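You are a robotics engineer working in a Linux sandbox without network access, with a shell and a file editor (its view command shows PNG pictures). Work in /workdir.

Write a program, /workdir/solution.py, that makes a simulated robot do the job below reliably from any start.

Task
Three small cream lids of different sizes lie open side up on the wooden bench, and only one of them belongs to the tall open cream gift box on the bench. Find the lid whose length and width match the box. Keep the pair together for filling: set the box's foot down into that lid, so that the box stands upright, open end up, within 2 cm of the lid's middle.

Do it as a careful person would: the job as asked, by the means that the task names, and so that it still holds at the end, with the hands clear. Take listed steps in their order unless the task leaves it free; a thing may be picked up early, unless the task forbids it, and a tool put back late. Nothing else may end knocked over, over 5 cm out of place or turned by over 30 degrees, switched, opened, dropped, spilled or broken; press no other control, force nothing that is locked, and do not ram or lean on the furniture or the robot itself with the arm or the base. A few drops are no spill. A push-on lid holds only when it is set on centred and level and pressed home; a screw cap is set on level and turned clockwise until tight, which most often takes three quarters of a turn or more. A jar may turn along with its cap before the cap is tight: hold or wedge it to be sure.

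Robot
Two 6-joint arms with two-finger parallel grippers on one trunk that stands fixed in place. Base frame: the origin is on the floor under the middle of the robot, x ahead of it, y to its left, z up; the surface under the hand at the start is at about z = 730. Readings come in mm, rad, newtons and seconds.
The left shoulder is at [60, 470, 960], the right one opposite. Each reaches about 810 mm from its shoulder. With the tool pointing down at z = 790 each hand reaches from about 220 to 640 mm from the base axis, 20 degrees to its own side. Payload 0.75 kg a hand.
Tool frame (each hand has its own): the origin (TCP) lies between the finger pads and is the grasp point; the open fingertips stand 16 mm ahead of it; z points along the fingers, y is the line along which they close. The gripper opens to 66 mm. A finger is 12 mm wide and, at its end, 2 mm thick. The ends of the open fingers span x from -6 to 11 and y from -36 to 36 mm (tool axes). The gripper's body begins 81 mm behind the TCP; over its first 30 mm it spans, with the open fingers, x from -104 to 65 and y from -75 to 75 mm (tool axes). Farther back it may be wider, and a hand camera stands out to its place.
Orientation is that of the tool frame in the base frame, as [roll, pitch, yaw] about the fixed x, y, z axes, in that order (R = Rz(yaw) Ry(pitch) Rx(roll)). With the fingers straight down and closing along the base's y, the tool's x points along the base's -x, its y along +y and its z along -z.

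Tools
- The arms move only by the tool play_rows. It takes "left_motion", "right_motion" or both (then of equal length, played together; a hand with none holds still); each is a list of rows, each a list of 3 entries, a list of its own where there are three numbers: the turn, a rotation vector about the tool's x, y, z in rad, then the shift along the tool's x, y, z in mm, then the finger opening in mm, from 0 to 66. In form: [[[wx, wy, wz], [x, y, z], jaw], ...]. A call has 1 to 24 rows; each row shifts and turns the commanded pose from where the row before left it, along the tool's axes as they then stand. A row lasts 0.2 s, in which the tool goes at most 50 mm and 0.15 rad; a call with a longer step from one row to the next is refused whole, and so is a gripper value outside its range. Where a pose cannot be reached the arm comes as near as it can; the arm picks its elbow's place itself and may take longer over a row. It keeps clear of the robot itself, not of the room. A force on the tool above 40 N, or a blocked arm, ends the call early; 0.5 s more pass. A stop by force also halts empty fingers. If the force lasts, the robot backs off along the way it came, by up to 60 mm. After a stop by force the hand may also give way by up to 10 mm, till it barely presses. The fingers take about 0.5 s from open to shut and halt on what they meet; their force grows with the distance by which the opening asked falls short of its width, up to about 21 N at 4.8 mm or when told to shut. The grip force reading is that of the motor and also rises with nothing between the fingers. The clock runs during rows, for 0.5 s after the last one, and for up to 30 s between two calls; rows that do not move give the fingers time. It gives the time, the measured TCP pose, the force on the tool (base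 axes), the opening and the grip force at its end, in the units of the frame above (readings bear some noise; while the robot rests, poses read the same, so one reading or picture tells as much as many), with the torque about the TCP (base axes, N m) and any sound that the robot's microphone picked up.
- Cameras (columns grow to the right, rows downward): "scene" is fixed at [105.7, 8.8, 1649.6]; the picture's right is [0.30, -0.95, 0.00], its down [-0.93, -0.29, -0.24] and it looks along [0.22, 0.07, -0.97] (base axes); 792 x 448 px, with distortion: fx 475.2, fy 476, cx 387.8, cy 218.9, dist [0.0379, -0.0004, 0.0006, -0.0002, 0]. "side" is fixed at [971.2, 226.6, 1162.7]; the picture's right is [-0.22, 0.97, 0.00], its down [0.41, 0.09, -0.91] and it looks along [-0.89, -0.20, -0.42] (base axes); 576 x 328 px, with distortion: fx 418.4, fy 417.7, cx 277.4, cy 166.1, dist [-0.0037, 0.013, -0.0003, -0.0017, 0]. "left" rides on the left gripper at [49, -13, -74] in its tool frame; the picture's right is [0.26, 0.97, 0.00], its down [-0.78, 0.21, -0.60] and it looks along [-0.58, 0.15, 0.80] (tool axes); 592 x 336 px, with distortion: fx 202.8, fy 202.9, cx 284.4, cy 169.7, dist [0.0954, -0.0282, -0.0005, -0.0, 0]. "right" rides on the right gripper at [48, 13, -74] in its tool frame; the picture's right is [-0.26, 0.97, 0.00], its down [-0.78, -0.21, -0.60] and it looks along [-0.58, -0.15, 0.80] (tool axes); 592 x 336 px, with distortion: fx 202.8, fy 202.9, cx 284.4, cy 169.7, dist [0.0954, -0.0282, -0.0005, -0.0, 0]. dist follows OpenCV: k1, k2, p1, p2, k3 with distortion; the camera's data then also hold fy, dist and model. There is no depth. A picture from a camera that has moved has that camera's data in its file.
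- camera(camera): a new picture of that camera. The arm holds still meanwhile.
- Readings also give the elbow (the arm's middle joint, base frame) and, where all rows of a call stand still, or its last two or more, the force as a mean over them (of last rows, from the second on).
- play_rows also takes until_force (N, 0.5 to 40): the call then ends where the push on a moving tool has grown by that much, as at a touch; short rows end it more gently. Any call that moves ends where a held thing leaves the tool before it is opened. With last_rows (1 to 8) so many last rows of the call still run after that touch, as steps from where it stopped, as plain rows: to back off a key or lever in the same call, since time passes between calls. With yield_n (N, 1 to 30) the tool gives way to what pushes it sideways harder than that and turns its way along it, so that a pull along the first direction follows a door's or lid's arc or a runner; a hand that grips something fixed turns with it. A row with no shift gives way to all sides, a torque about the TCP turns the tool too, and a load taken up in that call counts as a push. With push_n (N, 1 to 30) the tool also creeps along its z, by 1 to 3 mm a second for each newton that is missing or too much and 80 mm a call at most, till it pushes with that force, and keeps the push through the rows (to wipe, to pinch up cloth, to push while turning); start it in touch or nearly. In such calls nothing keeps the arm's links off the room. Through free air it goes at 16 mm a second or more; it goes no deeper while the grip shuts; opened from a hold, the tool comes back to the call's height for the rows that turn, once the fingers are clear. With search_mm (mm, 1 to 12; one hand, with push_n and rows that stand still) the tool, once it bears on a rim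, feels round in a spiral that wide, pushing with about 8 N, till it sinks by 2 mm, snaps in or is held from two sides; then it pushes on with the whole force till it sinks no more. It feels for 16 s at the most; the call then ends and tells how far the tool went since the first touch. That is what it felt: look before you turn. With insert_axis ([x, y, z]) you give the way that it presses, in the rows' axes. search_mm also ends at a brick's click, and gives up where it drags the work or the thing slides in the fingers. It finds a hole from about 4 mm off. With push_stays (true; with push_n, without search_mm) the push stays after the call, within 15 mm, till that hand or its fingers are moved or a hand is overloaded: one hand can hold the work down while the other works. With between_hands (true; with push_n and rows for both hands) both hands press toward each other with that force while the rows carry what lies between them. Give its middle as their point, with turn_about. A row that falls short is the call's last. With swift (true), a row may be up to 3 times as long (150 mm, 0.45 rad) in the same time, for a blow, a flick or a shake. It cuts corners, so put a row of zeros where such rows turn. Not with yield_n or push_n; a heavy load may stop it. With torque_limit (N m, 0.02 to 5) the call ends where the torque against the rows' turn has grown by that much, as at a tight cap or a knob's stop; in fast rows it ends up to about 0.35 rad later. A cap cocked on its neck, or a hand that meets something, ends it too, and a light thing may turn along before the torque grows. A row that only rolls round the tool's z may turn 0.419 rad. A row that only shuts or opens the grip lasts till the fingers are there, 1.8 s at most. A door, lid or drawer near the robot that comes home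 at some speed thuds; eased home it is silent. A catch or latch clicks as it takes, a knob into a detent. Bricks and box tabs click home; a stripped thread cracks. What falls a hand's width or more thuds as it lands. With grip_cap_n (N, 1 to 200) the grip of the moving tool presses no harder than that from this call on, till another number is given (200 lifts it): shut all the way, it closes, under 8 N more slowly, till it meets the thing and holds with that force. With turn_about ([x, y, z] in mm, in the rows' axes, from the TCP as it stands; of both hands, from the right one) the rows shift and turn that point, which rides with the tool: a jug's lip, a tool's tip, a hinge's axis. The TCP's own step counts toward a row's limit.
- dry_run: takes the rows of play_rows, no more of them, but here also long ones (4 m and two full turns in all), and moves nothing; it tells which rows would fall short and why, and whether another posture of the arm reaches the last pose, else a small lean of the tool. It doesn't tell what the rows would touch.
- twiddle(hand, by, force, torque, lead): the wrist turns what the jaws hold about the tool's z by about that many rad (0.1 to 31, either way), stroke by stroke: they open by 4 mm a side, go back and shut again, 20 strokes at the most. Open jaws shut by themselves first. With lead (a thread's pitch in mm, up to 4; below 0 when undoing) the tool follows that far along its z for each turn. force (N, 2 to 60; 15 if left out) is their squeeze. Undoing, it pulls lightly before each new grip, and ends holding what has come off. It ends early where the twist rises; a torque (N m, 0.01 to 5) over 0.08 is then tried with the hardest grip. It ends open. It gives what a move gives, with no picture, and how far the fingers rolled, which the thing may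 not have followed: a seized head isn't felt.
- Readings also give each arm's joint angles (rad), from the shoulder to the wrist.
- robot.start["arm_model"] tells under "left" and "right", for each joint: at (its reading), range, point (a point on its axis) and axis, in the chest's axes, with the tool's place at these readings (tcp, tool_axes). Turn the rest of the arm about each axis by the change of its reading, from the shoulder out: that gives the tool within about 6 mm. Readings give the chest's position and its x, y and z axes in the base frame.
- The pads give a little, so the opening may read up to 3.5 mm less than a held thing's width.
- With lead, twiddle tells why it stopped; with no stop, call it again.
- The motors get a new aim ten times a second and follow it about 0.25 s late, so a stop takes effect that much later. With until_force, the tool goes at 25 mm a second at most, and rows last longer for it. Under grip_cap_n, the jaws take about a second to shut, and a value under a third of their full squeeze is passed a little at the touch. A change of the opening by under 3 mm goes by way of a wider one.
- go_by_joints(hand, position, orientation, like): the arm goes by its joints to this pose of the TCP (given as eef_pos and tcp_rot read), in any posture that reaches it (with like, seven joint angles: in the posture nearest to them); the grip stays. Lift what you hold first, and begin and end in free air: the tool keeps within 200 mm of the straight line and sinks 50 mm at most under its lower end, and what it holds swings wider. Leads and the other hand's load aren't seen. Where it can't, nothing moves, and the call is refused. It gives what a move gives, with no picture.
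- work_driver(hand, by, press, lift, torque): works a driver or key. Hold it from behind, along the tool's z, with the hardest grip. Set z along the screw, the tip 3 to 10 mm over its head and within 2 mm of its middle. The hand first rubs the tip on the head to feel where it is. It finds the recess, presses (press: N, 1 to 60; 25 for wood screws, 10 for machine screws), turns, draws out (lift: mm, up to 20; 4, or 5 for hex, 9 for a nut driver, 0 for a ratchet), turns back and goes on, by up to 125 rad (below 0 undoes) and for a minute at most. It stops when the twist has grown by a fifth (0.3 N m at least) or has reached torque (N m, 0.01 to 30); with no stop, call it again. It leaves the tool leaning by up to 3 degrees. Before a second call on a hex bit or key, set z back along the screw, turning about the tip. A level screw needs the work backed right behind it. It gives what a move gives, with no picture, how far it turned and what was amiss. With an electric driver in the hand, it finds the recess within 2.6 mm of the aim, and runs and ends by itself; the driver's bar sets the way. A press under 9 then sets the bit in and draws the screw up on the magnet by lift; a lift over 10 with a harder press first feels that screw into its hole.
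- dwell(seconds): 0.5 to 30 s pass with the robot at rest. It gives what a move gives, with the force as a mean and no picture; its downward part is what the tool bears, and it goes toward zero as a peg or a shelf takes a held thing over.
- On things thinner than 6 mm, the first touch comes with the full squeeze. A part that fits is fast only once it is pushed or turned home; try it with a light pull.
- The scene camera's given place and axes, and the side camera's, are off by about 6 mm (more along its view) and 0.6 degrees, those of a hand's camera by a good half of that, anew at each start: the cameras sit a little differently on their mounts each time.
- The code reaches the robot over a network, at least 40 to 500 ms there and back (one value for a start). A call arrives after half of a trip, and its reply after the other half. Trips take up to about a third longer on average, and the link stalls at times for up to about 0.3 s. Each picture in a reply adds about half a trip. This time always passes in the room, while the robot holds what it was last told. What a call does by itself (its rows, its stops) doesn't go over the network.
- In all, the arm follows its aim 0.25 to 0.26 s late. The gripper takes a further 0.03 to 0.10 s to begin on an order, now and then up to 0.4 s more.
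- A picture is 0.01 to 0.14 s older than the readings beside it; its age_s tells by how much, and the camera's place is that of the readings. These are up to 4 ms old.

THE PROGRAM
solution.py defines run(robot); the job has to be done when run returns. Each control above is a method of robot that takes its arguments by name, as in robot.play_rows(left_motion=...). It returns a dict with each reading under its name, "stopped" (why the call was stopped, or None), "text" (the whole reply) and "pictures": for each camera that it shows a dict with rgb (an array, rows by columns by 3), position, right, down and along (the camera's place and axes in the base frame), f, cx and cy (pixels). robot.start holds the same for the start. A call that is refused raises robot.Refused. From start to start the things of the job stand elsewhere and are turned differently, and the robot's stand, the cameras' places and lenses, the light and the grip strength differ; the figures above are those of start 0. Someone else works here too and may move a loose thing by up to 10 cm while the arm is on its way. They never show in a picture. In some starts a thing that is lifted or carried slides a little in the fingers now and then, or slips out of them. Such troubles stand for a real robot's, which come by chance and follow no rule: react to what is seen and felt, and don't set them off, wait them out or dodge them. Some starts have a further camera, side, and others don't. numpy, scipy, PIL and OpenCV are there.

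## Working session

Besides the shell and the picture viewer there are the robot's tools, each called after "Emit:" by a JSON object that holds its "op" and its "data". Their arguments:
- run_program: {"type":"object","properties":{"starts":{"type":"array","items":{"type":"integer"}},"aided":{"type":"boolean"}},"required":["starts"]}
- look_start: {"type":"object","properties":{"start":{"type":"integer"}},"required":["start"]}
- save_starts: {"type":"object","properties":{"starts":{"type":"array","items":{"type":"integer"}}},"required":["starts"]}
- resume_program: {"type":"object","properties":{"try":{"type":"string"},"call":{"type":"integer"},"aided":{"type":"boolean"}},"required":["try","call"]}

Start 0 reads:
clock: 0.0
left_eef_pos: [354.4, 222.5, 1057.5]
left_tcp_rot: [3.135, -0.007, 3.14]
left_contact_force: [0.2, 0.1, 0.3]
left_moment: [0.0, 0.01, 0.04]
left_grip_width: 66.0
left_grip_force: 0.2
left_joint angles: [0.7, 0.091, 0.0, 1.468, 0.0, 1.593, 0.696]
left_elbow: [126.2, 413.9, 1253.0]
right_eef_pos: [343.5, -84.6, 985.2]
right_tcp_rot: [-3.13, -0.007, -3.14]
right_contact_force: [0.4, 0.3, 0.7]
right_moment: [0.01, 0.01, 0.04]
right_grip_width: 66.0
right_grip_force: 0.1
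right_joint angles: [0.937, 0.442, 0.0, 1.199, 0.0, 1.515, 0.934]
right_elbow: [168.1, -323.1, 1205.9]
chest position: [-0.1, -0.1, 959.9]
chest axes: [[1.0, 0.0, 0.0], [0.0, 1.0, 0.0], [0.0, 0.0, 1.0]]
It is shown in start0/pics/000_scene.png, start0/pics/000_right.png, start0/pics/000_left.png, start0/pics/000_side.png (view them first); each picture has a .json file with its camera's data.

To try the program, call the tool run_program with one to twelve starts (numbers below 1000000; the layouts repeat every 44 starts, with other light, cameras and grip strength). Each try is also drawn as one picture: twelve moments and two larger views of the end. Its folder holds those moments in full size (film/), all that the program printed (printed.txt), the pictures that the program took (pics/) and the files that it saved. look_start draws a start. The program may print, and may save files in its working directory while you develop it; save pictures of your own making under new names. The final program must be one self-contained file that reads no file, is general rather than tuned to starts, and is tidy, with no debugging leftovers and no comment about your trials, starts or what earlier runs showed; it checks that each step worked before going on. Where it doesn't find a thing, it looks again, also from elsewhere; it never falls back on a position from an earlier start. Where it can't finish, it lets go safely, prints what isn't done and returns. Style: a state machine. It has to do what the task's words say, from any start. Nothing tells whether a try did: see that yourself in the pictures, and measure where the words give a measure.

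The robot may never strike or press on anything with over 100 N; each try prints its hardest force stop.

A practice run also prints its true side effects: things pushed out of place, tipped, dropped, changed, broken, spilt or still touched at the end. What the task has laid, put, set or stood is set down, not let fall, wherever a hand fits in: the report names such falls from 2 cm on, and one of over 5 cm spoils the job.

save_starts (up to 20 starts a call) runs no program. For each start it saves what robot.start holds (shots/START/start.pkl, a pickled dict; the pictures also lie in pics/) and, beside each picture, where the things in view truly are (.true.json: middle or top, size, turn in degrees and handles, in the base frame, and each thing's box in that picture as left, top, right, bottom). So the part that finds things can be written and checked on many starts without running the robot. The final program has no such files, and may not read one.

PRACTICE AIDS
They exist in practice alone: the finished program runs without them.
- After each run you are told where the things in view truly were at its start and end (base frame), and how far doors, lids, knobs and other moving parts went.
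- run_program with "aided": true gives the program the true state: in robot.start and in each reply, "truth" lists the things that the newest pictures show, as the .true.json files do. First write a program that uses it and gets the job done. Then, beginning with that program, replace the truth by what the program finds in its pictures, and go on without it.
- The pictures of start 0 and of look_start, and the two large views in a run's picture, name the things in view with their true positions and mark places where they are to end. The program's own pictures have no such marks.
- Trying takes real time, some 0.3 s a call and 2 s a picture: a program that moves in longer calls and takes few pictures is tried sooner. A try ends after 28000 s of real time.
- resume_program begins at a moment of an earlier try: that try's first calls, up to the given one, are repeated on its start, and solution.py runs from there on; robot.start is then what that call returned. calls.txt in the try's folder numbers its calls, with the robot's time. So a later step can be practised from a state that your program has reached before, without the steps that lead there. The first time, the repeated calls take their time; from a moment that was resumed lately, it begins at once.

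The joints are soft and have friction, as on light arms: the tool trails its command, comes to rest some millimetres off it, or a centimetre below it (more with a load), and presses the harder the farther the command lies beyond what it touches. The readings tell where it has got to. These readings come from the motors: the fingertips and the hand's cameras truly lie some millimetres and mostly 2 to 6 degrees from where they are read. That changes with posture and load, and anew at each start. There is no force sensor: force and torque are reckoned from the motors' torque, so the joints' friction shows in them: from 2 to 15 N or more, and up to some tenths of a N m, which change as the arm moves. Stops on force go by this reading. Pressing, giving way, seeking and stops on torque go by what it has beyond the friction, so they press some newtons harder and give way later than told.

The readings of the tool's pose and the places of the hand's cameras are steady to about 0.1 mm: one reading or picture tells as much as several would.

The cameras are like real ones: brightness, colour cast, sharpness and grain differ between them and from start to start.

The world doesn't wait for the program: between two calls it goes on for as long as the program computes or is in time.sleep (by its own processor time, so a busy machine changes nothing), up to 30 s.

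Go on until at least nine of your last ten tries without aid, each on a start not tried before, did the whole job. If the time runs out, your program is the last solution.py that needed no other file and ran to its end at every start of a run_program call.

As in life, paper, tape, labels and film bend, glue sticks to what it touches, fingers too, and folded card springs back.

```bash
cd /workdir; ls -laR . | head -50; cat start0/pics/*.json; nproc; python3 -V
```

```text
.:
total 16
drwxr-xr-x  4 agent agent 4096 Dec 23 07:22 .
drwxr-xr-x 22 root  root  4096 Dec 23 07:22 ..
drwxr-xr-x  2 agent agent 4096 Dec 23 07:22 pics
drwxr-xr-x  3 agent agent 4096 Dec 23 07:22 start0

./pics:
total 8
drwxr-xr-x 2 agent agent 4096 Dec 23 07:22 .
drwxr-xr-x 4 agent agent 4096 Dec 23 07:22 ..

./start0:
total 12
drwxr-xr-x 3 agent agent 4096 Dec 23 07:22 .
drwxr-xr-x 4 agent agent 4096 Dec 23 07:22 ..
drwxr-xr-x 2 agent agent 4096 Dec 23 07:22 pics

./start0/pics:
total 1356
drwxr-xr-x 2 agent agent   4096 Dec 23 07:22 .
drwxr-xr-x 3 agent agent   4096 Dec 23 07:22 ..
-rw-r--r-- 1 agent agent    273 Jan  1  1970 000_left.json
-rw-r--r-- 1 agent agent 314612 Jan  1  1970 000_left.png
-rw-r--r-- 1 agent agent    273 Jan  1  1970 000_right.json
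-rw-r--r-- 1 agent agent 264420 Jan  1  1970 000_right.png
-rw-r--r-- 1 agent agent    273 Jan  1  1970 000_scene.json
-rw-r--r-- 1 agent agent 512291 Jan  1  1970 000_scene.png
-rw-r--r-- 1 agent agent    275 Jan  1  1970 000_side.json
-rw-r--r-- 1 agent agent 263593 Jan  1  1970 000_side.png
{"position": [306.5, 209.4, 1131.6], "right": [-0.2551, 0.9669, 0.0077], "down": [0.7802, 0.2012, 0.5923], "along": [0.5711, 0.1571, -0.8058], "f": 202.8, "cx": 284.4, "cy": 169.7, "fy": 202.9, "dist": [0.0954, -0.0282, -0.0005, -0.0, 0], "model": "radial", "age_s": 0.023}{"position": [295.4, -71.0, 1059.7], "right": [0.2541, 0.9671, -0.0135], "down": [0.781, -0.197, 0.5926], "along": [0.5705, -0.1611, -0.8054], "f": 202.8, "cx": 284.4, "cy": 169.7, "fy": 202.9, "dist": [0.0954, -0.0282, -0.0005, -0.0, 0], "model": "radial", "age_s": 0.042}{"position": [105.7, 8.8, 1649.6], "right": [0.2983, -0.9545, 0.0], "down": [-0.9277, -0.2899, -0.2352], "along": [0.2245, 0.0702, -0.9719], "f": 475.2, "cx": 387.8, "cy": 218.9, "fy": 476.0, "dist": [0.0379, -0.0004, 0.0006, -0.0002, 0], "model": "radial", "age_s": 0.043}{"position": [971.2, 226.6, 1162.7], "right": [-0.2226, 0.9749, 0.0], "down": [0.4078, 0.0931, -0.9083], "along": [-0.8855, -0.2021, -0.4183], "f": 418.4, "cx": 277.4, "cy": 166.1, "fy": 417.7, "dist": [-0.0037, 0.013, -0.0003, -0.0017, 0], "model": "radial", "age_s": 0.021}2
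Python 3.13.15
```

View /workdir/start0/pics/000_scene.png

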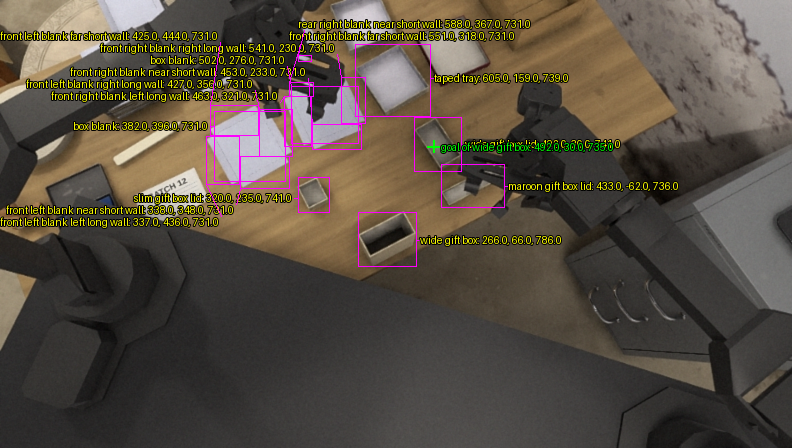

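View /workdir/start0/pics/000_right.png

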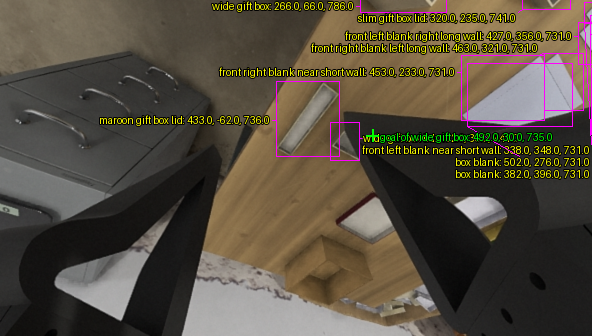

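View /workdir/start0/pics/000_left.png

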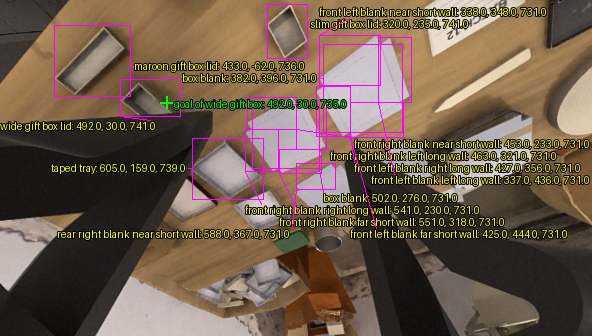

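View /workdir/start0/pics/000_side.png

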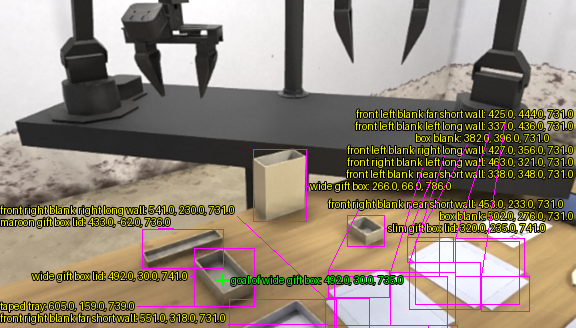

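Emit:
{"op": "save_starts", "data": {"starts": [0,1,2,3,4,5,6,7,8,9,10,11,12,13,14,15,16,17,18,19]}}

```text
shots/0: start.pkl, pics/000_scene.true.json, pics/000_right.true.json, pics/000_left.true.json, pics/000_side.true.json
shots/1: start.pkl, pics/000_scene.true.json, pics/000_right.true.json, pics/000_left.true.json, pics/000_side.true.json
shots/2: start.pkl, pics/000_scene.true.json, pics/000_right.true.json, pics/000_left.true.json, pics/000_side.true.json
shots/3: start.pkl, pics/000_scene.true.json, pics/000_right.true.json, pics/000_left.true.json, pics/000_side.true.json
shots/4: start.pkl, pics/000_scene.true.json, pics/000_right.true.json, pics/000_left.true.json, pics/000_side.true.json
shots/5: start.pkl, pics/000_scene.true.json, pics/000_right.true.json, pics/000_left.true.json, pics/000_side.true.json
shots/6: start.pkl, pics/000_scene.true.json, pics/000_right.true.json, pics/000_left.true.json, pics/000_side.true.json
shots/7: start.pkl, pics/000_scene.true.json, pics/000_right.true.json, pics/000_left.true.json, pics/000_side.true.json
shots/8: start.pkl, pics/000_scene.true.json, pics/000_right.true.json, pics/000_left.true.json, pics/000_side.true.json
shots/9: start.pkl, pics/000_scene.true.json, pics/000_right.true.json, pics/000_left.true.json, pics/000_side.true.json
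shots/10: start.pkl, pics/000_scene.true.json, pics/000_right.true.json, pics/000_left.true.json, pics/000_side.true.json
shots/11: start.pkl, pics/000_scene.true.json, pics/000_right.true.json, pics/000_left.true.json, pics/000_side.true.json
shots/12: start.pkl, pics/000_scene.true.json, pics/000_right.true.json, pics/000_left.true.json, pics/000_side.true.json
shots/13: start.pkl, pics/000_scene.true.json, pics/000_right.true.json, pics/000_left.true.json, pics/000_side.true.json
shots/14: start.pkl, pics/000_scene.true.json, pics/000_right.true.json, pics/000_left.true.json, pics/000_side.true.json
shots/15: start.pkl, pics/000_scene.true.json, pics/000_right.true.json, pics/000_left.true.json, pics/000_side.true.json
shots/16: start.pkl, pics/000_scene.true.json, pics/000_right.true.json, pics/000_left.true.json, pics/000_side.true.json
shots/17: start.pkl, pics/000_scene.true.json, pics/000_right.true.json, pics/000_left.true.json, pics/000_side.true.json
shots/18: start.pkl, pics/000_scene.true.json, pics/000_right.true.json, pics/000_left.true.json, pics/000_side.true.json
shots/19: start.pkl, pics/000_scene.true.json, pics/000_right.true.json, pics/000_left.true.json, pics/000_side.true.json
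```

```bash
cd /workdir; ls shots shots/0 shots/0/pics; cat shots/0/pics/000_scene.true.json; echo; python3 -c "
import pickle
s=pickle.load(open('shots/0/start.pkl','rb'))
for k,v in s.items():
    if k=='pictures':
        for c,p in v.items(): print(c,{a:(b if a!='rgb' else b.shape) for a,b in p.items()})
    else: print(k,':',v)
"
```

```text
shots:
0
1
10
11
12
13
14
15
16
17
18
19
2
3
4
5
6
7
8
9

shots/0:
pics
start.pkl

shots/0/pics:
000_left.json
000_left.png
000_left.true.json
000_right.json
000_right.png
000_right.true.json
000_scene.json
000_scene.png
000_scene.true.json
000_side.json
000_side.png
000_side.true.json
{"time_s": 0.0, "things": [{"name": "wide gift box", "centre": [266.0, 66.0, 786.0], "size": [89.0, 44.0, 113.0], "yaw": -45.0, "tilt": 0, "foot_top_z": [730.0, 843.0], "box": [358, 212, 416, 266]}, {"name": "wide gift box lid", "centre": [492.0, 30.0, 741.0], "size": [95.0, 50.0, 22.0], "yaw": -132.0, "tilt": 0, "foot_top_z": [730.0, 752.0], "box": [414, 117, 461, 171]}, {"name": "maroon gift box lid", "centre": [433.0, -62.0, 736.0], "size": [131.0, 31.0, 12.0], "yaw": -45.0, "tilt": 0, "foot_top_z": [730.0, 742.0], "box": [441, 164, 504, 207]}, {"name": "slim gift box lid", "centre": [320.0, 235.0, 741.0], "size": [42.0, 50.0, 22.0], "yaw": -45.0, "tilt": 0, "foot_top_z": [730.0, 752.0], "box": [298, 177, 329, 212]}, {"name": "front right blank near short wall", "centre": [453.0, 233.0, 731.0], "handles": [[449.0, 230.0, 731.0]], "moves": "turns", "axis": [-0.66, 0.75, 0.0], "pivot": [459.0, 238.0, 732.0], "now": 0.0, "shut_open": [0.0, 90.0], "box": [312, 124, 361, 149]}, {"name": "front left blank near short wall", "centre": [338.0, 348.0, 731.0], "handles": [[335.0, 344.0, 731.0]], "moves": "turns", "axis": [-0.74, 0.67, 0.0], "pivot": [344.0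, 354.0, 732.0], "now": 0.0, "shut_open": [0.0, 90.0], "box": [240, 156, 289, 188]}, {"name": "front right blank left long wall", "centre": [463.0, 321.0, 731.0], "handles": [[459.0, 325.0, 731.0]], "moves": "turns", "axis": [0.75, 0.66, 0.0], "pivot": [468.0, 315.0, 732.0], "now": 0.0, "shut_open": [0.0, 90.0], "box": [284, 96, 311, 146]}, {"name": "front left blank right long wall", "centre": [427.0, 356.0, 731.0], "handles": [[430.0, 352.0, 731.0]], "moves": "turns", "axis": [-0.67, -0.74, 0.0], "pivot": [420.0, 361.0, 732.0], "now": 0.0, "shut_open": [0.0, 90.0], "box": [259, 109, 292, 156]}, {"name": "box blank", "centre": [502.0, 276.0, 731.0], "size": [104.0, 114.0, 2.0], "yaw": -49.0, "tilt": 0, "foot_top_z": [730.0, 732.0], "box": [291, 86, 358, 143]}, {"name": "box blank", "centre": [382.0, 396.0, 731.0], "size": [104.0, 114.0, 2.0], "yaw": -42.0, "tilt": 0, "foot_top_z": [730.0, 732.0], "box": [214, 111, 285, 181]}, {"name": "front right blank right long wall", "centre": [541.0, 230.0, 731.0], "handles": [[545.0, 227.0, 731.0]], "moves": "turns", "axis": [-0.75, -0.66, 0.0], "pivot": [536.0, 237.0, 732.0], "now": 0.0, "shut_open": [0.0, 90.0], "box": [341, 77, 365, 123]}, {"name": "front left blank left long wall", "centre": [337.0, 436.0, 731.0], "handles": [[334.0, 439.0, 731.0]], "moves": "turns", "axis": [0.67, 0.74, 0.0], "pivot": [343.0, 431.0, 732.0], "now": 0.0, "shut_open": [0.0, 90.0], "box": [206, 136, 239, 184]}, {"name": "front right blank far short wall", "centre": [551.0, 318.0, 731.0], "handles": [[555.0, 322.0, 731.0]], "moves": "turns", "axis": [0.66, -0.75, 0.0], "pivot": [545.0, 313.0, 732.0], "now": 0.0, "shut_open": [0.0, 90.0], "box": [289, 82, 313, 96]}, {"name": "front left blank far short wall", "centre": [425.0, 444.0, 731.0], "handles":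 [[429.0, 448.0, 731.0]], "moves": "turns", "axis": [0.74, -0.67, 0.0], "pivot": [420.0, 438.0, 732.0], "now": 0.0, "shut_open": [0.0, 90.0], "box": [210, 105, 258, 135]}, {"name": "taped tray", "centre": [605.0, 159.0, 739.0], "size": [108.0, 118.0, 18.0], "yaw": -41.0, "tilt": 0, "foot_top_z": [730.0, 748.0], "box": [355, 44, 430, 116]}, {"name": "rear right blank near short wall", "centre": [588.0, 367.0, 731.0], "handles": [[585.0, 363.0, 731.0]], "moves": "turns", "axis": [-0.78, 0.63, 0.0], "pivot": [593.0, 373.0, 732.0], "now": 0.0, "shut_open": [0.0, 90.0], "box": [298, 55, 311, 61]}]}
stopped : None
text : clock: 0.0
left_eef_pos: [354.4, 222.5, 1057.5]
left_tcp_rot: [3.135, -0.007, 3.14]
left_contact_force: [0.2, 0.1, 0.3]
left_moment: [0.0, 0.01, 0.04]
left_grip_width: 66.0
left_grip_force: 0.2
left_joint angles: [0.7, 0.091, 0.0, 1.468, 0.0, 1.593, 0.696]
left_elbow: [126.2, 413.9, 1253.0]
right_eef_pos: [343.5, -84.6, 985.2]
right_tcp_rot: [-3.13, -0.007, -3.14]
right_contact_force: [0.4, 0.3, 0.7]
right_moment: [0.01, 0.01, 0.04]
right_grip_width: 66.0
right_grip_force: 0.1
right_joint angles: [0.937, 0.442, 0.0, 1.199, 0.0, 1.515, 0.934]
right_elbow: [168.1, -323.1, 1205.9]
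chest position: [-0.1, -0.1, 959.9]
chest axes: [[1.0, 0.0, 0.0], [0.0, 1.0, 0.0], [0.0, 0.0, 1.0]]
clock : 0.0
left_eef_pos : [354.4, 222.5, 1057.5]
left_tcp_rot : [3.135, -0.007, 3.14]
left_contact_force : [0.2, 0.1, 0.3]
left_moment : [0.0, 0.01, 0.04]
left_grip_width : 66.0
left_grip_force : 0.2
left_joint angles : [0.7, 0.091, 0.0, 1.468, 0.0, 1.593, 0.696]
left_elbow : [126.2, 413.9, 1253.0]
right_eef_pos : [343.5, -84.6, 985.2]
right_tcp_rot : [-3.13, -0.007, -3.14]
right_contact_force : [0.4, 0.3, 0.7]
right_moment : [0.01, 0.01, 0.04]
right_grip_width : 66.0
right_grip_force : 0.1
right_joint angles : [0.937, 0.442, 0.0, 1.199, 0.0, 1.515, 0.934]
right_elbow : [168.1, -323.1, 1205.9]
chest position : [-0.1, -0.1, 959.9]
chest axes : [[1.0, 0.0, 0.0], [0.0, 1.0, 0.0], [0.0, 0.0, 1.0]]
scene {'position': array([ 105.7,    8.8, 1649.6]), 'right': array([ 0.2983, -0.9545,  0.    ]), 'down': array([-0.9277, -0.2899, -0.2352]), 'along': array([ 0.2245,  0.0702, -0.9719]), 'f': 475.2, 'cx': 387.8, 'cy': 218.9, 'fy': 476.0, 'dist': array([ 0.0379, -0.0004,  0.0006, -0.0002,  0.    ]), 'model': 'radial', 'age_s': 0.043, 'rgb': (448, 792, 3)}
right {'position': array([ 295.4,  -71. , 1059.7]), 'right': array([ 0.2541,  0.9671, -0.0135]), 'down': array([ 0.781 , -0.197 ,  0.5926]), 'along': array([ 0.5705, -0.1611, -0.8054]), 'f': 202.8, 'cx': 284.4, 'cy': 169.7, 'fy': 202.9, 'dist': array([ 0.0954, -0.0282, -0.0005, -0.    ,  0.    ]), 'model': 'radial', 'age_s': 0.042, 'rgb': (336, 592, 3)}
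left {'position': array([ 306.5,  209.4, 1131.6]), 'right': array([-0.2551,  0.9669,  0.0077]), 'down': array([0.7802, 0.2012, 0.5923]), 'along': array([ 0.5711,  0.1571, -0.8058]), 'f': 202.8, 'cx': 284.4, 'cy': 169.7, 'fy': 202.9, 'dist': array([ 0.0954, -0.0282, -0.0005, -0.    ,  0.    ]), 'model': 'radial', 'age_s': 0.023, 'rgb': (336, 592, 3)}
side {'position': array([ 971.2,  226.6, 1162.7]), 'right': array([-0.2226,  0.9749,  0.    ]), 'down': array([ 0.4078,  0.0931, -0.9083]), 'along': array([-0.8855, -0.2021, -0.4183]), 'f': 418.4, 'cx': 277.4, 'cy': 166.1, 'fy': 417.7, 'dist': array([-0.0037,  0.013 , -0.0003, -0.0017,  0.    ]), 'model': 'radial', 'age_s': 0.021, 'rgb': (328, 576, 3)}
arm_model : {'left': {'at': [0.699, 0.09058, 0.0, 1.46712, 0.0, 1.59366, 0.69691], 'range': [[-3.05433, 3.05433], [-1.81514, 1.22173], [0.0, 0.0], [0.03491, 3.10669], [-3.05433, 3.05433], [-1.8326, 2.19911], [-3.05433, 3.05433]], 'point': [[60.0, 470.0, -48.0], [60.0, 470.0, 0.0], [60.0, 470.0, 0.0], [126.2, 414.4, 293.4], [279.2, 285.7, 296.0], [355.8, 221.3, 297.3], [355.0, 222.0, 192.6]], 'axis': [[0.0, 0.0, -1.0], [0.6435, 0.7654, 0.0], [0.0, 0.0, 0.0], [0.6435, 0.7654, 0.0], [-0.7654, 0.6435, -0.0131], [0.6435, 0.7654, 0.0001], [0.0074, -0.0063, 1.0]], 'slides': [False, False, False, False, False, False, False], 'tcp': [354.4, 222.6, 97.6], 'tool_axes': [[-1.0, 0.0013, 0.0066], [0.0013, 1.0, 0.0063], [-0.0066, 0.0063, -1.0]]}, 'right': {'at': [0.93672, 0.44139, 0.0, 1.19869, 0.00017, 1.51564, 0.93445], 'range': [[-3.05433, 3.05433], [-1.81514, 1.22173], [0.0, 0.0], [0.03491, 3.10669], [-3.05433, 3.05433], [-1.8326, 2.19911], [-3.05433, 3.05433]], 'point': [[60.0, -470.0, -48.1], [60.0, -470.0, 0.0], [60.0, -470.0, 0.0], [167.8, -323.4, 245.8], [286.1, -162.6, 232.0], [345.2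, -82.3, 225.0], [344.3, -83.5, 120.3]], 'axis': [[0.0, 0.0, 1.0], [-0.8056, 0.5925, 0.0], [0.0, 0.0, 0.0], [-0.8056, 0.5925, 0.0], [0.591, 0.8037, -0.0692], [-0.8056, 0.5925, 0.0001], [-0.0085, -0.0114, -0.9999]], 'slides': [False, False, False, False, False, False, False], 'tcp': [343.5, -84.5, 25.3], 'tool_axes': [[-1.0, -0.0014, 0.0077], [-0.0015, 0.9999, -0.0114], [-0.0077, -0.0114, -0.9999]]}}
```

Emit:
{"op": "save_starts", "data": {"starts": [20,21,22,23,24,25,26,27,28,29,30,31]}}

```text
shots/20: start.pkl, pics/000_scene.true.json, pics/000_right.true.json, pics/000_left.true.json, pics/000_side.true.json
shots/21: start.pkl, pics/000_scene.true.json, pics/000_right.true.json, pics/000_left.true.json, pics/000_side.true.json
shots/22: start.pkl, pics/000_scene.true.json, pics/000_right.true.json, pics/000_left.true.json, pics/000_side.true.json
shots/23: start.pkl, pics/000_scene.true.json, pics/000_right.true.json, pics/000_left.true.json, pics/000_side.true.json
shots/24: start.pkl, pics/000_scene.true.json, pics/000_right.true.json, pics/000_left.true.json, pics/000_side.true.json
shots/25: start.pkl, pics/000_scene.true.json, pics/000_right.true.json, pics/000_left.true.json, pics/000_side.true.json
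shots/26: start.pkl, pics/000_scene.true.json, pics/000_right.true.json, pics/000_left.true.json, pics/000_side.true.json
shots/27: start.pkl, pics/000_scene.true.json, pics/000_right.true.json, pics/000_left.true.json, pics/000_side.true.json
shots/28: start.pkl, pics/000_scene.true.json, pics/000_right.true.json, pics/000_left.true.json, pics/000_side.true.json
shots/29: start.pkl, pics/000_scene.true.json, pics/000_right.true.json, pics/000_left.true.json, pics/000_side.true.json
shots/30: start.pkl, pics/000_scene.true.json, pics/000_right.true.json, pics/000_left.true.json, pics/000_side.true.json
shots/31: start.pkl, pics/000_scene.true.json, pics/000_right.true.json, pics/000_left.true.json, pics/000_side.true.json
```

```bash
cd /workdir; cat > common.py <<'E'
import pickle, json, glob, os, numpy as np, cv2
def load(s): return pickle.load(open(f'/workdir/shots/{s}/start.pkl','rb'))
def truth(s):
    out={}
    for f in glob.glob(f'/workdir/shots/{s}/pics/*.true.json'):
        for t in json.load(open(f))['things']:
            if 'size' in t: out[(t['name'],tuple(t['centre']))]=t
    return list(out.values())
E
python3 -c "
from common import *
for s in range(20):
    st=load(s)
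    print(s, list(st['pictures']), st['left_eef_pos'], st['right_eef_pos'], st['pictures']['scene']['position'], st['chest position'])
    for t in truth(s):
        if 'blank' not in t['name']: print('    ',t['name'],t['centre'],t['size'],t['yaw'],t['foot_top_z'])
"
```

```text
0 ['scene', 'right', 'left', 'side'] [354.4, 222.5, 1057.5] [343.5, -84.6, 985.2] [ 105.7    8.8 1649.6] [-0.1, -0.1, 959.9]
     wide gift box [266.0, 66.0, 786.0] [89.0, 44.0, 113.0] -45.0 [730.0, 843.0]
     wide gift box lid [492.0, 30.0, 741.0] [95.0, 50.0, 22.0] -132.0 [730.0, 752.0]
     maroon gift box lid [433.0, -62.0, 736.0] [131.0, 31.0, 12.0] -45.0 [730.0, 742.0]
     slim gift box lid [320.0, 235.0, 741.0] [42.0, 50.0, 22.0] -45.0 [730.0, 752.0]
     taped tray [605.0, 159.0, 739.0] [108.0, 118.0, 18.0] -41.0 [730.0, 748.0]
1 ['scene', 'right', 'left', 'side'] [388.4, 154.7, 975.8] [321.7, -148.3, 1042.8] [ -12.6  -78.6 1927.9] [-0.1, -0.1, 960.1]
     wide gift box [356.0, -25.0, 786.0] [89.0, 44.0, 113.0] -45.0 [730.0, 843.0]
     wide gift box lid [478.0, 10.0, 741.0] [95.0, 50.0, 22.0] 106.0 [730.0, 752.0]
     slim gift box lid [355.0, 129.0, 741.0] [42.0, 50.0, 22.0] -45.0 [730.0, 752.0]
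     maroon gift box lid [468.0, -168.0, 736.0] [131.0, 31.0, 12.0] -45.0 [730.0, 742.0]
     batch card [269.0, 396.0, 731.0] [127.0, 76.0, 2.0] -45.0 [729.0, 733.0]
2 ['scene', 'right', 'left', 'side'] [318.4, 156.3, 1043.6] [444.4, -257.0, 984.7] [ 180.8   26.7 1610.6] [-0.1, 0.1, 960.0]
     wide gift box [371.0, -22.0, 786.0] [89.0, 44.0, 113.0] -45.0 [730.0, 843.0]
     wide gift box lid [516.0, -1.0, 741.0] [95.0, 50.0, 22.0] 178.0 [730.0, 752.0]
     maroon gift box lid [504.0, -133.0, 736.0] [131.0, 31.0, 12.0] -45.0 [730.0, 742.0]
     slim gift box lid [391.0, 164.0, 741.0] [42.0, 50.0, 22.0] -45.0 [730.0, 752.0]
     batch card [304.0, 431.0, 731.0] [127.0, 76.0, 2.0] -45.0 [729.0, 733.0]
3 ['scene', 'right', 'left', 'side'] [319.6, 153.2, 1033.1] [270.7, -103.8, 1070.8] [ 106.9    4.2 1620.6] [0.0, -0.1, 960.0]
     wide gift box [296.0, 43.0, 786.0] [89.0, 44.0, 113.0] -45.0 [730.0, 843.0]
     wide gift box lid [441.0, -17.0, 741.0] [95.0, 50.0, 22.0] 144.0 [730.0, 752.0]
     slim gift box lid [285.0, 200.0, 741.0] [42.0, 50.0, 22.0] -45.0 [730.0, 752.0]
     maroon gift box lid [398.0, -97.0, 736.0] [131.0, 31.0, 12.0] -45.0 [730.0, 742.0]
     taped tray [569.0, 124.0, 739.0] [108.0, 118.0, 18.0] -41.0 [730.0, 748.0]
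4 ['scene', 'right', 'left', 'side'] [310.6, 170.8, 1055.2] [317.9, -155.1, 1062.6] [ 572.2  -20.7 1570.4] [-0.0, -0.0, 960.0]
     wide gift box [531.0, 16.0, 786.0] [89.0, 44.0, 113.0] -45.0 [730.0, 843.0]
     wide gift box lid [402.0, -2.0, 741.0] [95.0, 50.0, 22.0] -134.0 [730.0, 752.0]
     slim gift box lid [320.0, 164.0, 741.0] [42.0, 50.0, 22.0] -45.0 [730.0, 752.0]
     maroon gift box lid [433.0, -133.0, 736.0] [131.0, 31.0, 12.0] -45.0 [730.0, 742.0]
     batch card [233.0, 431.0, 731.0] [127.0, 76.0, 2.0] -45.0 [729.0, 733.0]
     taped tray [605.0, 88.0, 739.0] [108.0, 118.0, 18.0] -41.0 [730.0, 748.0]
5 ['scene', 'right', 'left', 'side'] [281.7, 69.3, 1053.2] [431.3, -247.9, 993.0] [ 177.1  -23.5 1608.4] [0.1, 0.0, 960.1]
     wide gift box [494.0, -30.0, 786.0] [89.0, 44.0, 113.0] -45.0 [730.0, 843.0]
     wide gift box lid [612.0, -199.0, 741.0] [95.0, 50.0, 22.0] -34.0 [730.0, 752.0]
     maroon gift box lid [468.0, -168.0, 736.0] [131.0, 31.0, 12.0] -45.0 [730.0, 742.0]
     slim gift box lid [355.0, 129.0, 741.0] [42.0, 50.0, 22.0] -45.0 [730.0, 752.0]
     taped tray [640.0, 53.0, 739.0] [108.0, 118.0, 18.0] -41.0 [730.0, 748.0]
6 ['scene', 'right', 'left', 'side'] [342.2, 90.0, 997.4] [315.1, -161.4, 1058.3] [ 370.4 -171.3 1705.5] [0.0, -0.1, 959.9]
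     wide gift box [316.0, 6.0, 786.0] [89.0, 44.0, 113.0] -45.0 [730.0, 843.0]
     wide gift box lid [610.0, -112.0, 741.0] [95.0, 50.0, 22.0] -77.0 [730.0, 752.0]
     slim gift box lid [320.0, 164.0, 741.0] [42.0, 50.0, 22.0] -45.0 [730.0, 752.0]
     maroon gift box lid [433.0, -133.0, 736.0] [131.0, 31.0, 12.0] -45.0 [730.0, 742.0]
     taped tray [605.0, 88.0, 739.0] [108.0, 118.0, 18.0] -41.0 [730.0, 748.0]
7 ['scene', 'right', 'left', 'side'] [330.5, 128.8, 1052.0] [360.5, -212.2, 1034.5] [ 604.8   30.6 1650. ] [-0.0, -0.0, 960.0]
     wide gift box [423.0, 75.0, 786.0] [89.0, 44.0, 113.0] -45.0 [730.0, 843.0]
     wide gift box lid [583.0, -135.0, 741.0] [95.0, 50.0, 22.0] -175.0 [730.0, 752.0]
     slim gift box lid [355.0, 129.0, 741.0] [42.0, 50.0, 22.0] -45.0 [730.0, 752.0]
     maroon gift box lid [468.0, -168.0, 736.0] [131.0, 31.0, 12.0] -45.0 [730.0, 742.0]
     batch card [269.0, 396.0, 731.0] [127.0, 76.0, 2.0] -45.0 [729.0, 733.0]
8 ['scene', 'right', 'left', 'side'] [382.0, 169.8, 969.2] [328.0, -133.3, 1015.9] [ 466.7    3.4 1676. ] [0.0, 0.0, 959.7]
     wide gift box [409.0, 52.0, 786.0] [89.0, 44.0, 113.0] -45.0 [730.0, 843.0]
     wide gift box lid [604.0, -98.0, 741.0] [95.0, 50.0, 22.0] 115.0 [730.0, 752.0]
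     slim gift box lid [320.0, 164.0, 741.0] [42.0, 50.0, 22.0] -45.0 [730.0, 752.0]
     maroon gift box lid [433.0, -133.0, 736.0] [131.0, 31.0, 12.0] -45.0 [730.0, 742.0]
     taped tray [605.0, 88.0, 739.0] [108.0, 118.0, 18.0] -41.0 [730.0, 748.0]
9 ['scene', 'right', 'left', 'side'] [345.1, 81.5, 1025.0] [466.7, -348.2, 995.3] [ 113.4  -90.2 1614.2] [0.1, -0.1, 960.0]
     wide gift box [408.0, -32.0, 786.0] [89.0, 44.0, 113.0] -45.0 [730.0, 843.0]
     wide gift box lid [610.0, -116.0, 741.0] [95.0, 50.0, 22.0] -61.0 [730.0, 752.0]
     slim gift box lid [391.0, 164.0, 741.0] [42.0, 50.0, 22.0] -45.0 [730.0, 752.0]
     maroon gift box lid [504.0, -133.0, 736.0] [131.0, 31.0, 12.0] -45.0 [730.0, 742.0]
     taped tray [675.0, 88.0, 739.0] [108.0, 118.0, 18.0] -41.0 [730.0, 748.0]
10 ['scene', 'right', 'left', 'side'] [382.2, 290.9, 979.5] [276.2, -88.8, 1062.2] [ 123.7   50.4 1598.9] [-0.0, -0.1, 960.0]
     wide gift box [467.0, 132.0, 786.0] [89.0, 44.0, 113.0] -45.0 [730.0, 843.0]
     wide gift box lid [559.0, 19.0, 741.0] [95.0, 50.0, 22.0] -76.0 [730.0, 752.0]
     slim gift box lid [355.0, 200.0, 741.0] [42.0, 50.0, 22.0] -45.0 [730.0, 752.0]
     batch card [269.0, 467.0, 731.0] [127.0, 76.0, 2.0] -45.0 [729.0, 733.0]
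11 ['scene', 'right', 'left', 'side'] [338.7, 104.4, 1045.2] [389.7, -222.8, 976.4] [ 675.4  -61.9 1658.5] [-0.2, 0.0, 960.0]
     wide gift box [424.0, 76.0, 786.0] [89.0, 44.0, 113.0] -45.0 [730.0, 843.0]
     wide gift box lid [631.0, -136.0, 741.0] [95.0, 50.0, 22.0] 77.0 [730.0, 752.0]
     maroon gift box lid [504.0, -133.0, 736.0] [131.0, 31.0, 12.0] -45.0 [730.0, 742.0]
     slim gift box lid [391.0, 164.0, 741.0] [42.0, 50.0, 22.0] -45.0 [730.0, 752.0]
12 ['scene', 'right', 'left', 'side'] [317.7, 156.1, 1069.1] [272.1, -99.9, 1070.5] [ 175.8   41.8 1631.6] [-0.0, -0.1, 960.1]
     wide gift box [310.0, 33.0, 786.0] [89.0, 44.0, 113.0] -45.0 [730.0, 843.0]
     wide gift box lid [445.0, 32.0, 741.0] [95.0, 50.0, 22.0] 16.0 [730.0, 752.0]
     slim gift box lid [320.0, 164.0, 741.0] [42.0, 50.0, 22.0] -45.0 [730.0, 752.0]
     maroon gift box lid [433.0, -133.0, 736.0] [131.0, 31.0, 12.0] -45.0 [730.0, 742.0]
     batch card [233.0, 431.0, 731.0] [127.0, 76.0, 2.0] -45.0 [729.0, 733.0]
     taped tray [605.0, 88.0, 739.0] [108.0, 118.0, 18.0] -41.0 [730.0, 748.0]
13 ['scene', 'right', 'left', 'side'] [338.2, 104.3, 1008.5] [376.3, -182.6, 985.5] [ 183.2 -115.2 1634.5] [0.0, -0.1, 959.9]
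     wide gift box [381.0, -22.0, 786.0] [89.0, 44.0, 113.0] -45.0 [730.0, 843.0]
     wide gift box lid [574.0, -75.0, 741.0] [95.0, 50.0, 22.0] -3.0 [730.0, 752.0]
     maroon gift box lid [469.0, -168.0, 736.0] [131.0, 31.0, 12.0] -45.0 [730.0, 742.0]
     slim gift box lid [355.0, 129.0, 741.0] [42.0, 50.0, 22.0] -45.0 [730.0, 752.0]
     batch card [269.0, 396.0, 731.0] [127.0, 76.0, 2.0] -45.0 [729.0, 733.0]
     taped tray [640.0, 53.0, 739.0] [108.0, 118.0, 18.0] -41.0 [730.0, 748.0]
14 ['scene', 'right', 'left', 'side'] [349.0, 58.7, 973.6] [407.9, -270.1, 1005.9] [ 186.1 -128.4 1689.5] [-0.1, 0.1, 959.9]
     wide gift box [353.0, -1.0, 786.0] [89.0, 44.0, 113.0] -45.0 [730.0, 843.0]
     wide gift box lid [609.0, -210.0, 741.0] [95.0, 50.0, 22.0] 145.0 [730.0, 752.0]
     slim gift box lid [355.0, 129.0, 741.0] [42.0, 50.0, 22.0] -45.0 [730.0, 752.0]
     maroon gift box lid [468.0, -168.0, 736.0] [131.0, 31.0, 12.0] -45.0 [730.0, 742.0]
     taped tray [640.0, 53.0, 739.0] [108.0, 118.0, 18.0] -41.0 [730.0, 748.0]
15 ['scene', 'right', 'left', 'side'] [324.5, 141.9, 1005.8] [325.9, -138.0, 1045.1] [ 693.7   72.3 1940.5] [0.1, -0.0, 960.2]
     wide gift box [373.0, 66.0, 786.0] [89.0, 44.0, 113.0] -45.0 [730.0, 843.0]
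     wide gift box lid [519.0, -71.0, 741.0] [95.0, 50.0, 22.0] 57.0 [730.0, 752.0]
     slim gift box lid [285.0, 200.0, 741.0] [42.0, 50.0, 22.0] -45.0 [730.0, 752.0]
     maroon gift box lid [398.0, -97.0, 736.0] [131.0, 31.0, 12.0] -45.0 [730.0, 742.0]
     taped tray [569.0, 124.0, 739.0] [108.0, 118.0, 18.0] -41.0 [730.0, 748.0]
16 ['scene', 'right', 'left', 'side'] [281.1, 71.8, 1062.1] [380.6, -172.4, 978.8] [ 445.3 -165.9 1690.3] [0.1, 0.2, 960.0]
     wide gift box [349.0, -30.0, 786.0] [89.0, 44.0, 113.0] -45.0 [730.0, 843.0]
     wide gift box lid [629.0, -52.0, 741.0] [95.0, 50.0, 22.0] -179.0 [730.0, 752.0]
     maroon gift box lid [504.0, -133.0, 736.0] [131.0, 31.0, 12.0] -45.0 [730.0, 742.0]
     slim gift box lid [391.0, 164.0, 741.0] [42.0, 50.0, 22.0] -45.0 [730.0, 752.0]
17 ['scene', 'right', 'left', 'side'] [347.5, 68.4, 966.1] [358.9, -215.3, 1025.1] [ 527.6   78.3 1612.2] [0.1, -0.0, 960.1]
     wide gift box [453.0, -1.0, 786.0] [89.0, 44.0, 113.0] -45.0 [730.0, 843.0]
     wide gift box lid [539.0, -151.0, 741.0] [95.0, 50.0, 22.0] -153.0 [730.0, 752.0]
     slim gift box lid [285.0, 200.0, 741.0] [42.0, 50.0, 22.0] -45.0 [730.0, 752.0]
     maroon gift box lid [398.0, -97.0, 736.0] [131.0, 31.0, 12.0] -45.0 [730.0, 742.0]
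     taped tray [569.0, 124.0, 739.0] [108.0, 118.0, 18.0] -41.0 [730.0, 748.0]
     maroon box lid [672.0, 21.0, 738.0] [115.0, 125.0, 16.0] -48.0 [730.0, 746.0]
18 ['scene', 'right', 'left', 'side'] [394.9, 137.6, 968.5] [272.5, -99.3, 1065.8] [ 769.    90.6 1922.5] [-0.1, 0.1, 960.1]
     wide gift box [401.0, 97.0, 786.0] [89.0, 44.0, 113.0] -45.0 [730.0, 843.0]
     wide gift box lid [525.0, -74.0, 741.0] [95.0, 50.0, 22.0] -93.0 [730.0, 752.0]
     slim gift box lid [285.0, 200.0, 741.0] [42.0, 50.0, 22.0] -45.0 [730.0, 752.0]
     taped tray [569.0, 124.0, 739.0] [108.0, 118.0, 18.0] -41.0 [730.0, 748.0]
     maroon gift box lid [398.0, -97.0, 736.0] [131.0, 31.0, 12.0] -45.0 [730.0, 742.0]
19 ['scene', 'right', 'left', 'side'] [276.9, 87.6, 1051.9] [323.5, -144.0, 1003.6] [ 594.5  -97.  1627.8] [-0.1, -0.2, 960.1]
     wide gift box [332.0, 69.0, 786.0] [89.0, 44.0, 113.0] -45.0 [730.0, 843.0]
     wide gift box lid [534.0, -80.0, 741.0] [95.0, 50.0, 22.0] -165.0 [730.0, 752.0]
     maroon gift box lid [398.0, -97.0, 736.0] [131.0, 31.0, 12.0] -45.0 [730.0, 742.0]
     slim gift box lid [285.0, 200.0, 741.0] [42.0, 50.0, 22.0] -45.0 [730.0, 752.0]
     taped tray [569.0, 124.0, 739.0] [108.0, 118.0, 18.0] -41.0 [730.0, 748.0]
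```

```bash
cd /workdir; mkdir -p v; python3 -c "
from common import *
for s in range(20,32):
    st=load(s)
    print(s, list(st['pictures']), st['pictures']['scene']['position'], [(p['rgb'].shape,p['f']) for p in st['pictures'].values()])
    for t in truth(s):
        if 'gift' in t['name']: print('    ',t['name'],t['centre'],t['size'],t['yaw'])
for k in range(4):
    ims=[load(s)['pictures']['scene']['rgb'] for s in range(k*6,k*6+6)]
    ims=[cv2.resize(i,(792,448)) for i in ims]
    m=np.vstack([np.hstack(ims[i*2:i*2+2]) for i in range(3)])
    cv2.imwrite(f'v/m{k}.png',m[:,:,::-1])
"
```

```text
20 ['scene', 'right', 'left', 'side'] [ 247.1   95.9 1634.4] [((448, 792, 3), 603.4), ((336, 592, 3), 202.8), ((336, 592, 3), 202.8), ((328, 576, 3), 445.1)]
     wide gift box [355.0, 113.0, 786.0] [89.0, 44.0, 113.0] -45.0
     wide gift box lid [443.0, -101.0, 741.0] [95.0, 50.0, 22.0] -88.0
     maroon gift box lid [362.0, -133.0, 736.0] [131.0, 31.0, 12.0] -45.0
     slim gift box lid [249.0, 164.0, 741.0] [42.0, 50.0, 22.0] -45.0
21 ['scene', 'right', 'left', 'side'] [ 630.6 -242.1 1649.6] [((448, 792, 3), 438.8), ((336, 592, 3), 202.8), ((336, 592, 3), 202.8), ((328, 576, 3), 445.1)]
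     wide gift box [342.0, 40.0, 786.0] [89.0, 44.0, 113.0] -45.0
     wide gift box lid [579.0, -189.0, 741.0] [95.0, 50.0, 22.0] 83.0
     slim gift box lid [285.0, 129.0, 741.0] [42.0, 50.0, 22.0] -45.0
     maroon gift box lid [398.0, -168.0, 736.0] [131.0, 31.0, 12.0] -45.0
22 ['scene', 'right', 'left', 'side'] [ 168.1   67.7 1672.9] [((448, 792, 3), 478.2), ((336, 592, 3), 202.8), ((336, 592, 3), 202.8), ((328, 576, 3), 445.1)]
     wide gift box [300.0, 21.0, 786.0] [89.0, 44.0, 113.0] -45.0
     wide gift box lid [573.0, -7.0, 741.0] [95.0, 50.0, 22.0] 35.0
     maroon gift box lid [433.0, -62.0, 736.0] [131.0, 31.0, 12.0] -45.0
     slim gift box lid [320.0, 235.0, 741.0] [42.0, 50.0, 22.0] -45.0
23 ['scene', 'right', 'left', 'side'] [ 617.7  -74.  1616.8] [((448, 792, 3), 511.6), ((336, 592, 3), 202.8), ((336, 592, 3), 202.8), ((328, 576, 3), 441.5)]
     wide gift box [419.0, 16.0, 786.0] [89.0, 44.0, 113.0] -45.0
     wide gift box lid [590.0, -33.0, 741.0] [95.0, 50.0, 22.0] -36.0
     slim gift box lid [391.0, 164.0, 741.0] [42.0, 50.0, 22.0] -45.0
     maroon gift box lid [504.0, -133.0, 736.0] [131.0, 31.0, 12.0] -45.0
24 ['scene', 'right', 'left', 'side'] [ 346.   -75.7 1635.5] [((448, 792, 3), 603.4), ((336, 592, 3), 202.8), ((336, 592, 3), 202.8), ((328, 576, 3), 445.1)]
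     wide gift box [389.0, 30.0, 786.0] [89.0, 44.0, 113.0] -45.0
     wide gift box lid [525.0, 19.0, 741.0] [95.0, 50.0, 22.0] -82.0
     slim gift box lid [355.0, 200.0, 741.0] [42.0, 50.0, 22.0] -45.0
     maroon gift box lid [468.0, -97.0, 736.0] [131.0, 31.0, 12.0] -45.0
25 ['scene', 'right', 'left', 'side'] [ 182.8  109.6 1593.6] [((448, 792, 3), 552.5), ((336, 592, 3), 202.8), ((336, 592, 3), 202.8), ((328, 576, 3), 419.6)]
     wide gift box [426.0, 49.0, 786.0] [89.0, 44.0, 113.0] -45.0
     wide gift box lid [533.0, -24.0, 741.0] [95.0, 50.0, 22.0] 26.0
     slim gift box lid [320.0, 235.0, 741.0] [42.0, 50.0, 22.0] -45.0
     maroon gift box lid [433.0, -62.0, 736.0] [131.0, 31.0, 12.0] -45.0
26 ['scene', 'right', 'left', 'side'] [ 177.2  172.5 1622.8] [((448, 792, 3), 603.4), ((336, 592, 3), 202.8), ((336, 592, 3), 202.8), ((328, 576, 3), 445.1)]
     wide gift box [294.0, 136.0, 786.0] [89.0, 44.0, 113.0] -45.0
     wide gift box lid [489.0, 88.0, 741.0] [95.0, 50.0, 22.0] 137.0
     maroon gift box lid [433.0, -62.0, 736.0] [131.0, 31.0, 12.0] -45.0
     slim gift box lid [320.0, 235.0, 741.0] [42.0, 50.0, 22.0] -45.0
27 ['scene', 'right', 'left', 'side'] [ 634.8 -100.2 1571.5] [((448, 792, 3), 505.0), ((336, 592, 3), 202.8), ((336, 592, 3), 202.8), ((328, 576, 3), 445.1)]
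     wide gift box [369.0, -55.0, 786.0] [89.0, 44.0, 113.0] -45.0
     wide gift box lid [514.0, -45.0, 741.0] [95.0, 50.0, 22.0] 129.0
     slim gift box lid [249.0, 164.0, 741.0] [42.0, 50.0, 22.0] -45.0
     maroon gift box lid [362.0, -133.0, 736.0] [131.0, 31.0, 12.0] -45.0
28 ['scene', 'right', 'left', 'side'] [ 192.2   15.3 1658.1] [((448, 792, 3), 422.0), ((336, 592, 3), 202.8), ((336, 592, 3), 202.8), ((328, 576, 3), 415.5)]
     wide gift box [313.0, 43.0, 786.0] [89.0, 44.0, 113.0] -45.0
     wide gift box lid [520.0, -157.0, 741.0] [95.0, 50.0, 22.0] 52.0
     slim gift box lid [285.0, 129.0, 741.0] [42.0, 50.0, 22.0] -45.0
     maroon gift box lid [398.0, -168.0, 736.0] [131.0, 31.0, 12.0] -45.0
29 ['scene', 'right', 'left', 'side'] [ 174.8 -244.1 1612.1] [((448, 792, 3), 603.4), ((336, 592, 3), 202.8), ((336, 592, 3), 202.8), ((328, 576, 3), 428.3)]
     wide gift box [448.0, -17.0, 786.0] [89.0, 44.0, 113.0] -45.0
     wide gift box lid [617.0, -117.0, 741.0] [95.0, 50.0, 22.0] 94.0
     slim gift box lid [320.0, 165.0, 741.0] [42.0, 50.0, 22.0] -45.0
     maroon gift box lid [433.0, -132.0, 736.0] [131.0, 31.0, 12.0] -45.0
30 ['scene', 'right', 'left', 'side'] [ 143.8  109.2 1568.4] [((448, 792, 3), 582.5), ((336, 592, 3), 202.8), ((336, 592, 3), 202.8), ((328, 576, 3), 444.9)]
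     wide gift box [408.0, 49.0, 786.0] [89.0, 44.0, 113.0] -45.0
     wide gift box lid [472.0, -57.0, 741.0] [95.0, 50.0, 22.0] 119.0
     slim gift box lid [285.0, 129.0, 741.0] [42.0, 50.0, 22.0] -45.0
     maroon gift box lid [398.0, -168.0, 736.0] [131.0, 31.0, 12.0] -45.0
31 ['scene', 'right', 'left', 'side'] [ 605.9  -93.7 1643.1] [((448, 792, 3), 454.7), ((336, 592, 3), 202.8), ((336, 592, 3), 202.8), ((328, 576, 3), 445.1)]
     wide gift box [334.0, -17.0, 786.0] [89.0, 44.0, 113.0] -45.0
     wide gift box lid [576.0, -61.0, 741.0] [95.0, 50.0, 22.0] 154.0
     maroon gift box lid [469.0, -168.0, 736.0] [131.0, 31.0, 12.0] -45.0
     slim gift box lid [355.0, 129.0, 741.0] [42.0, 50.0, 22.0] -45.0
```

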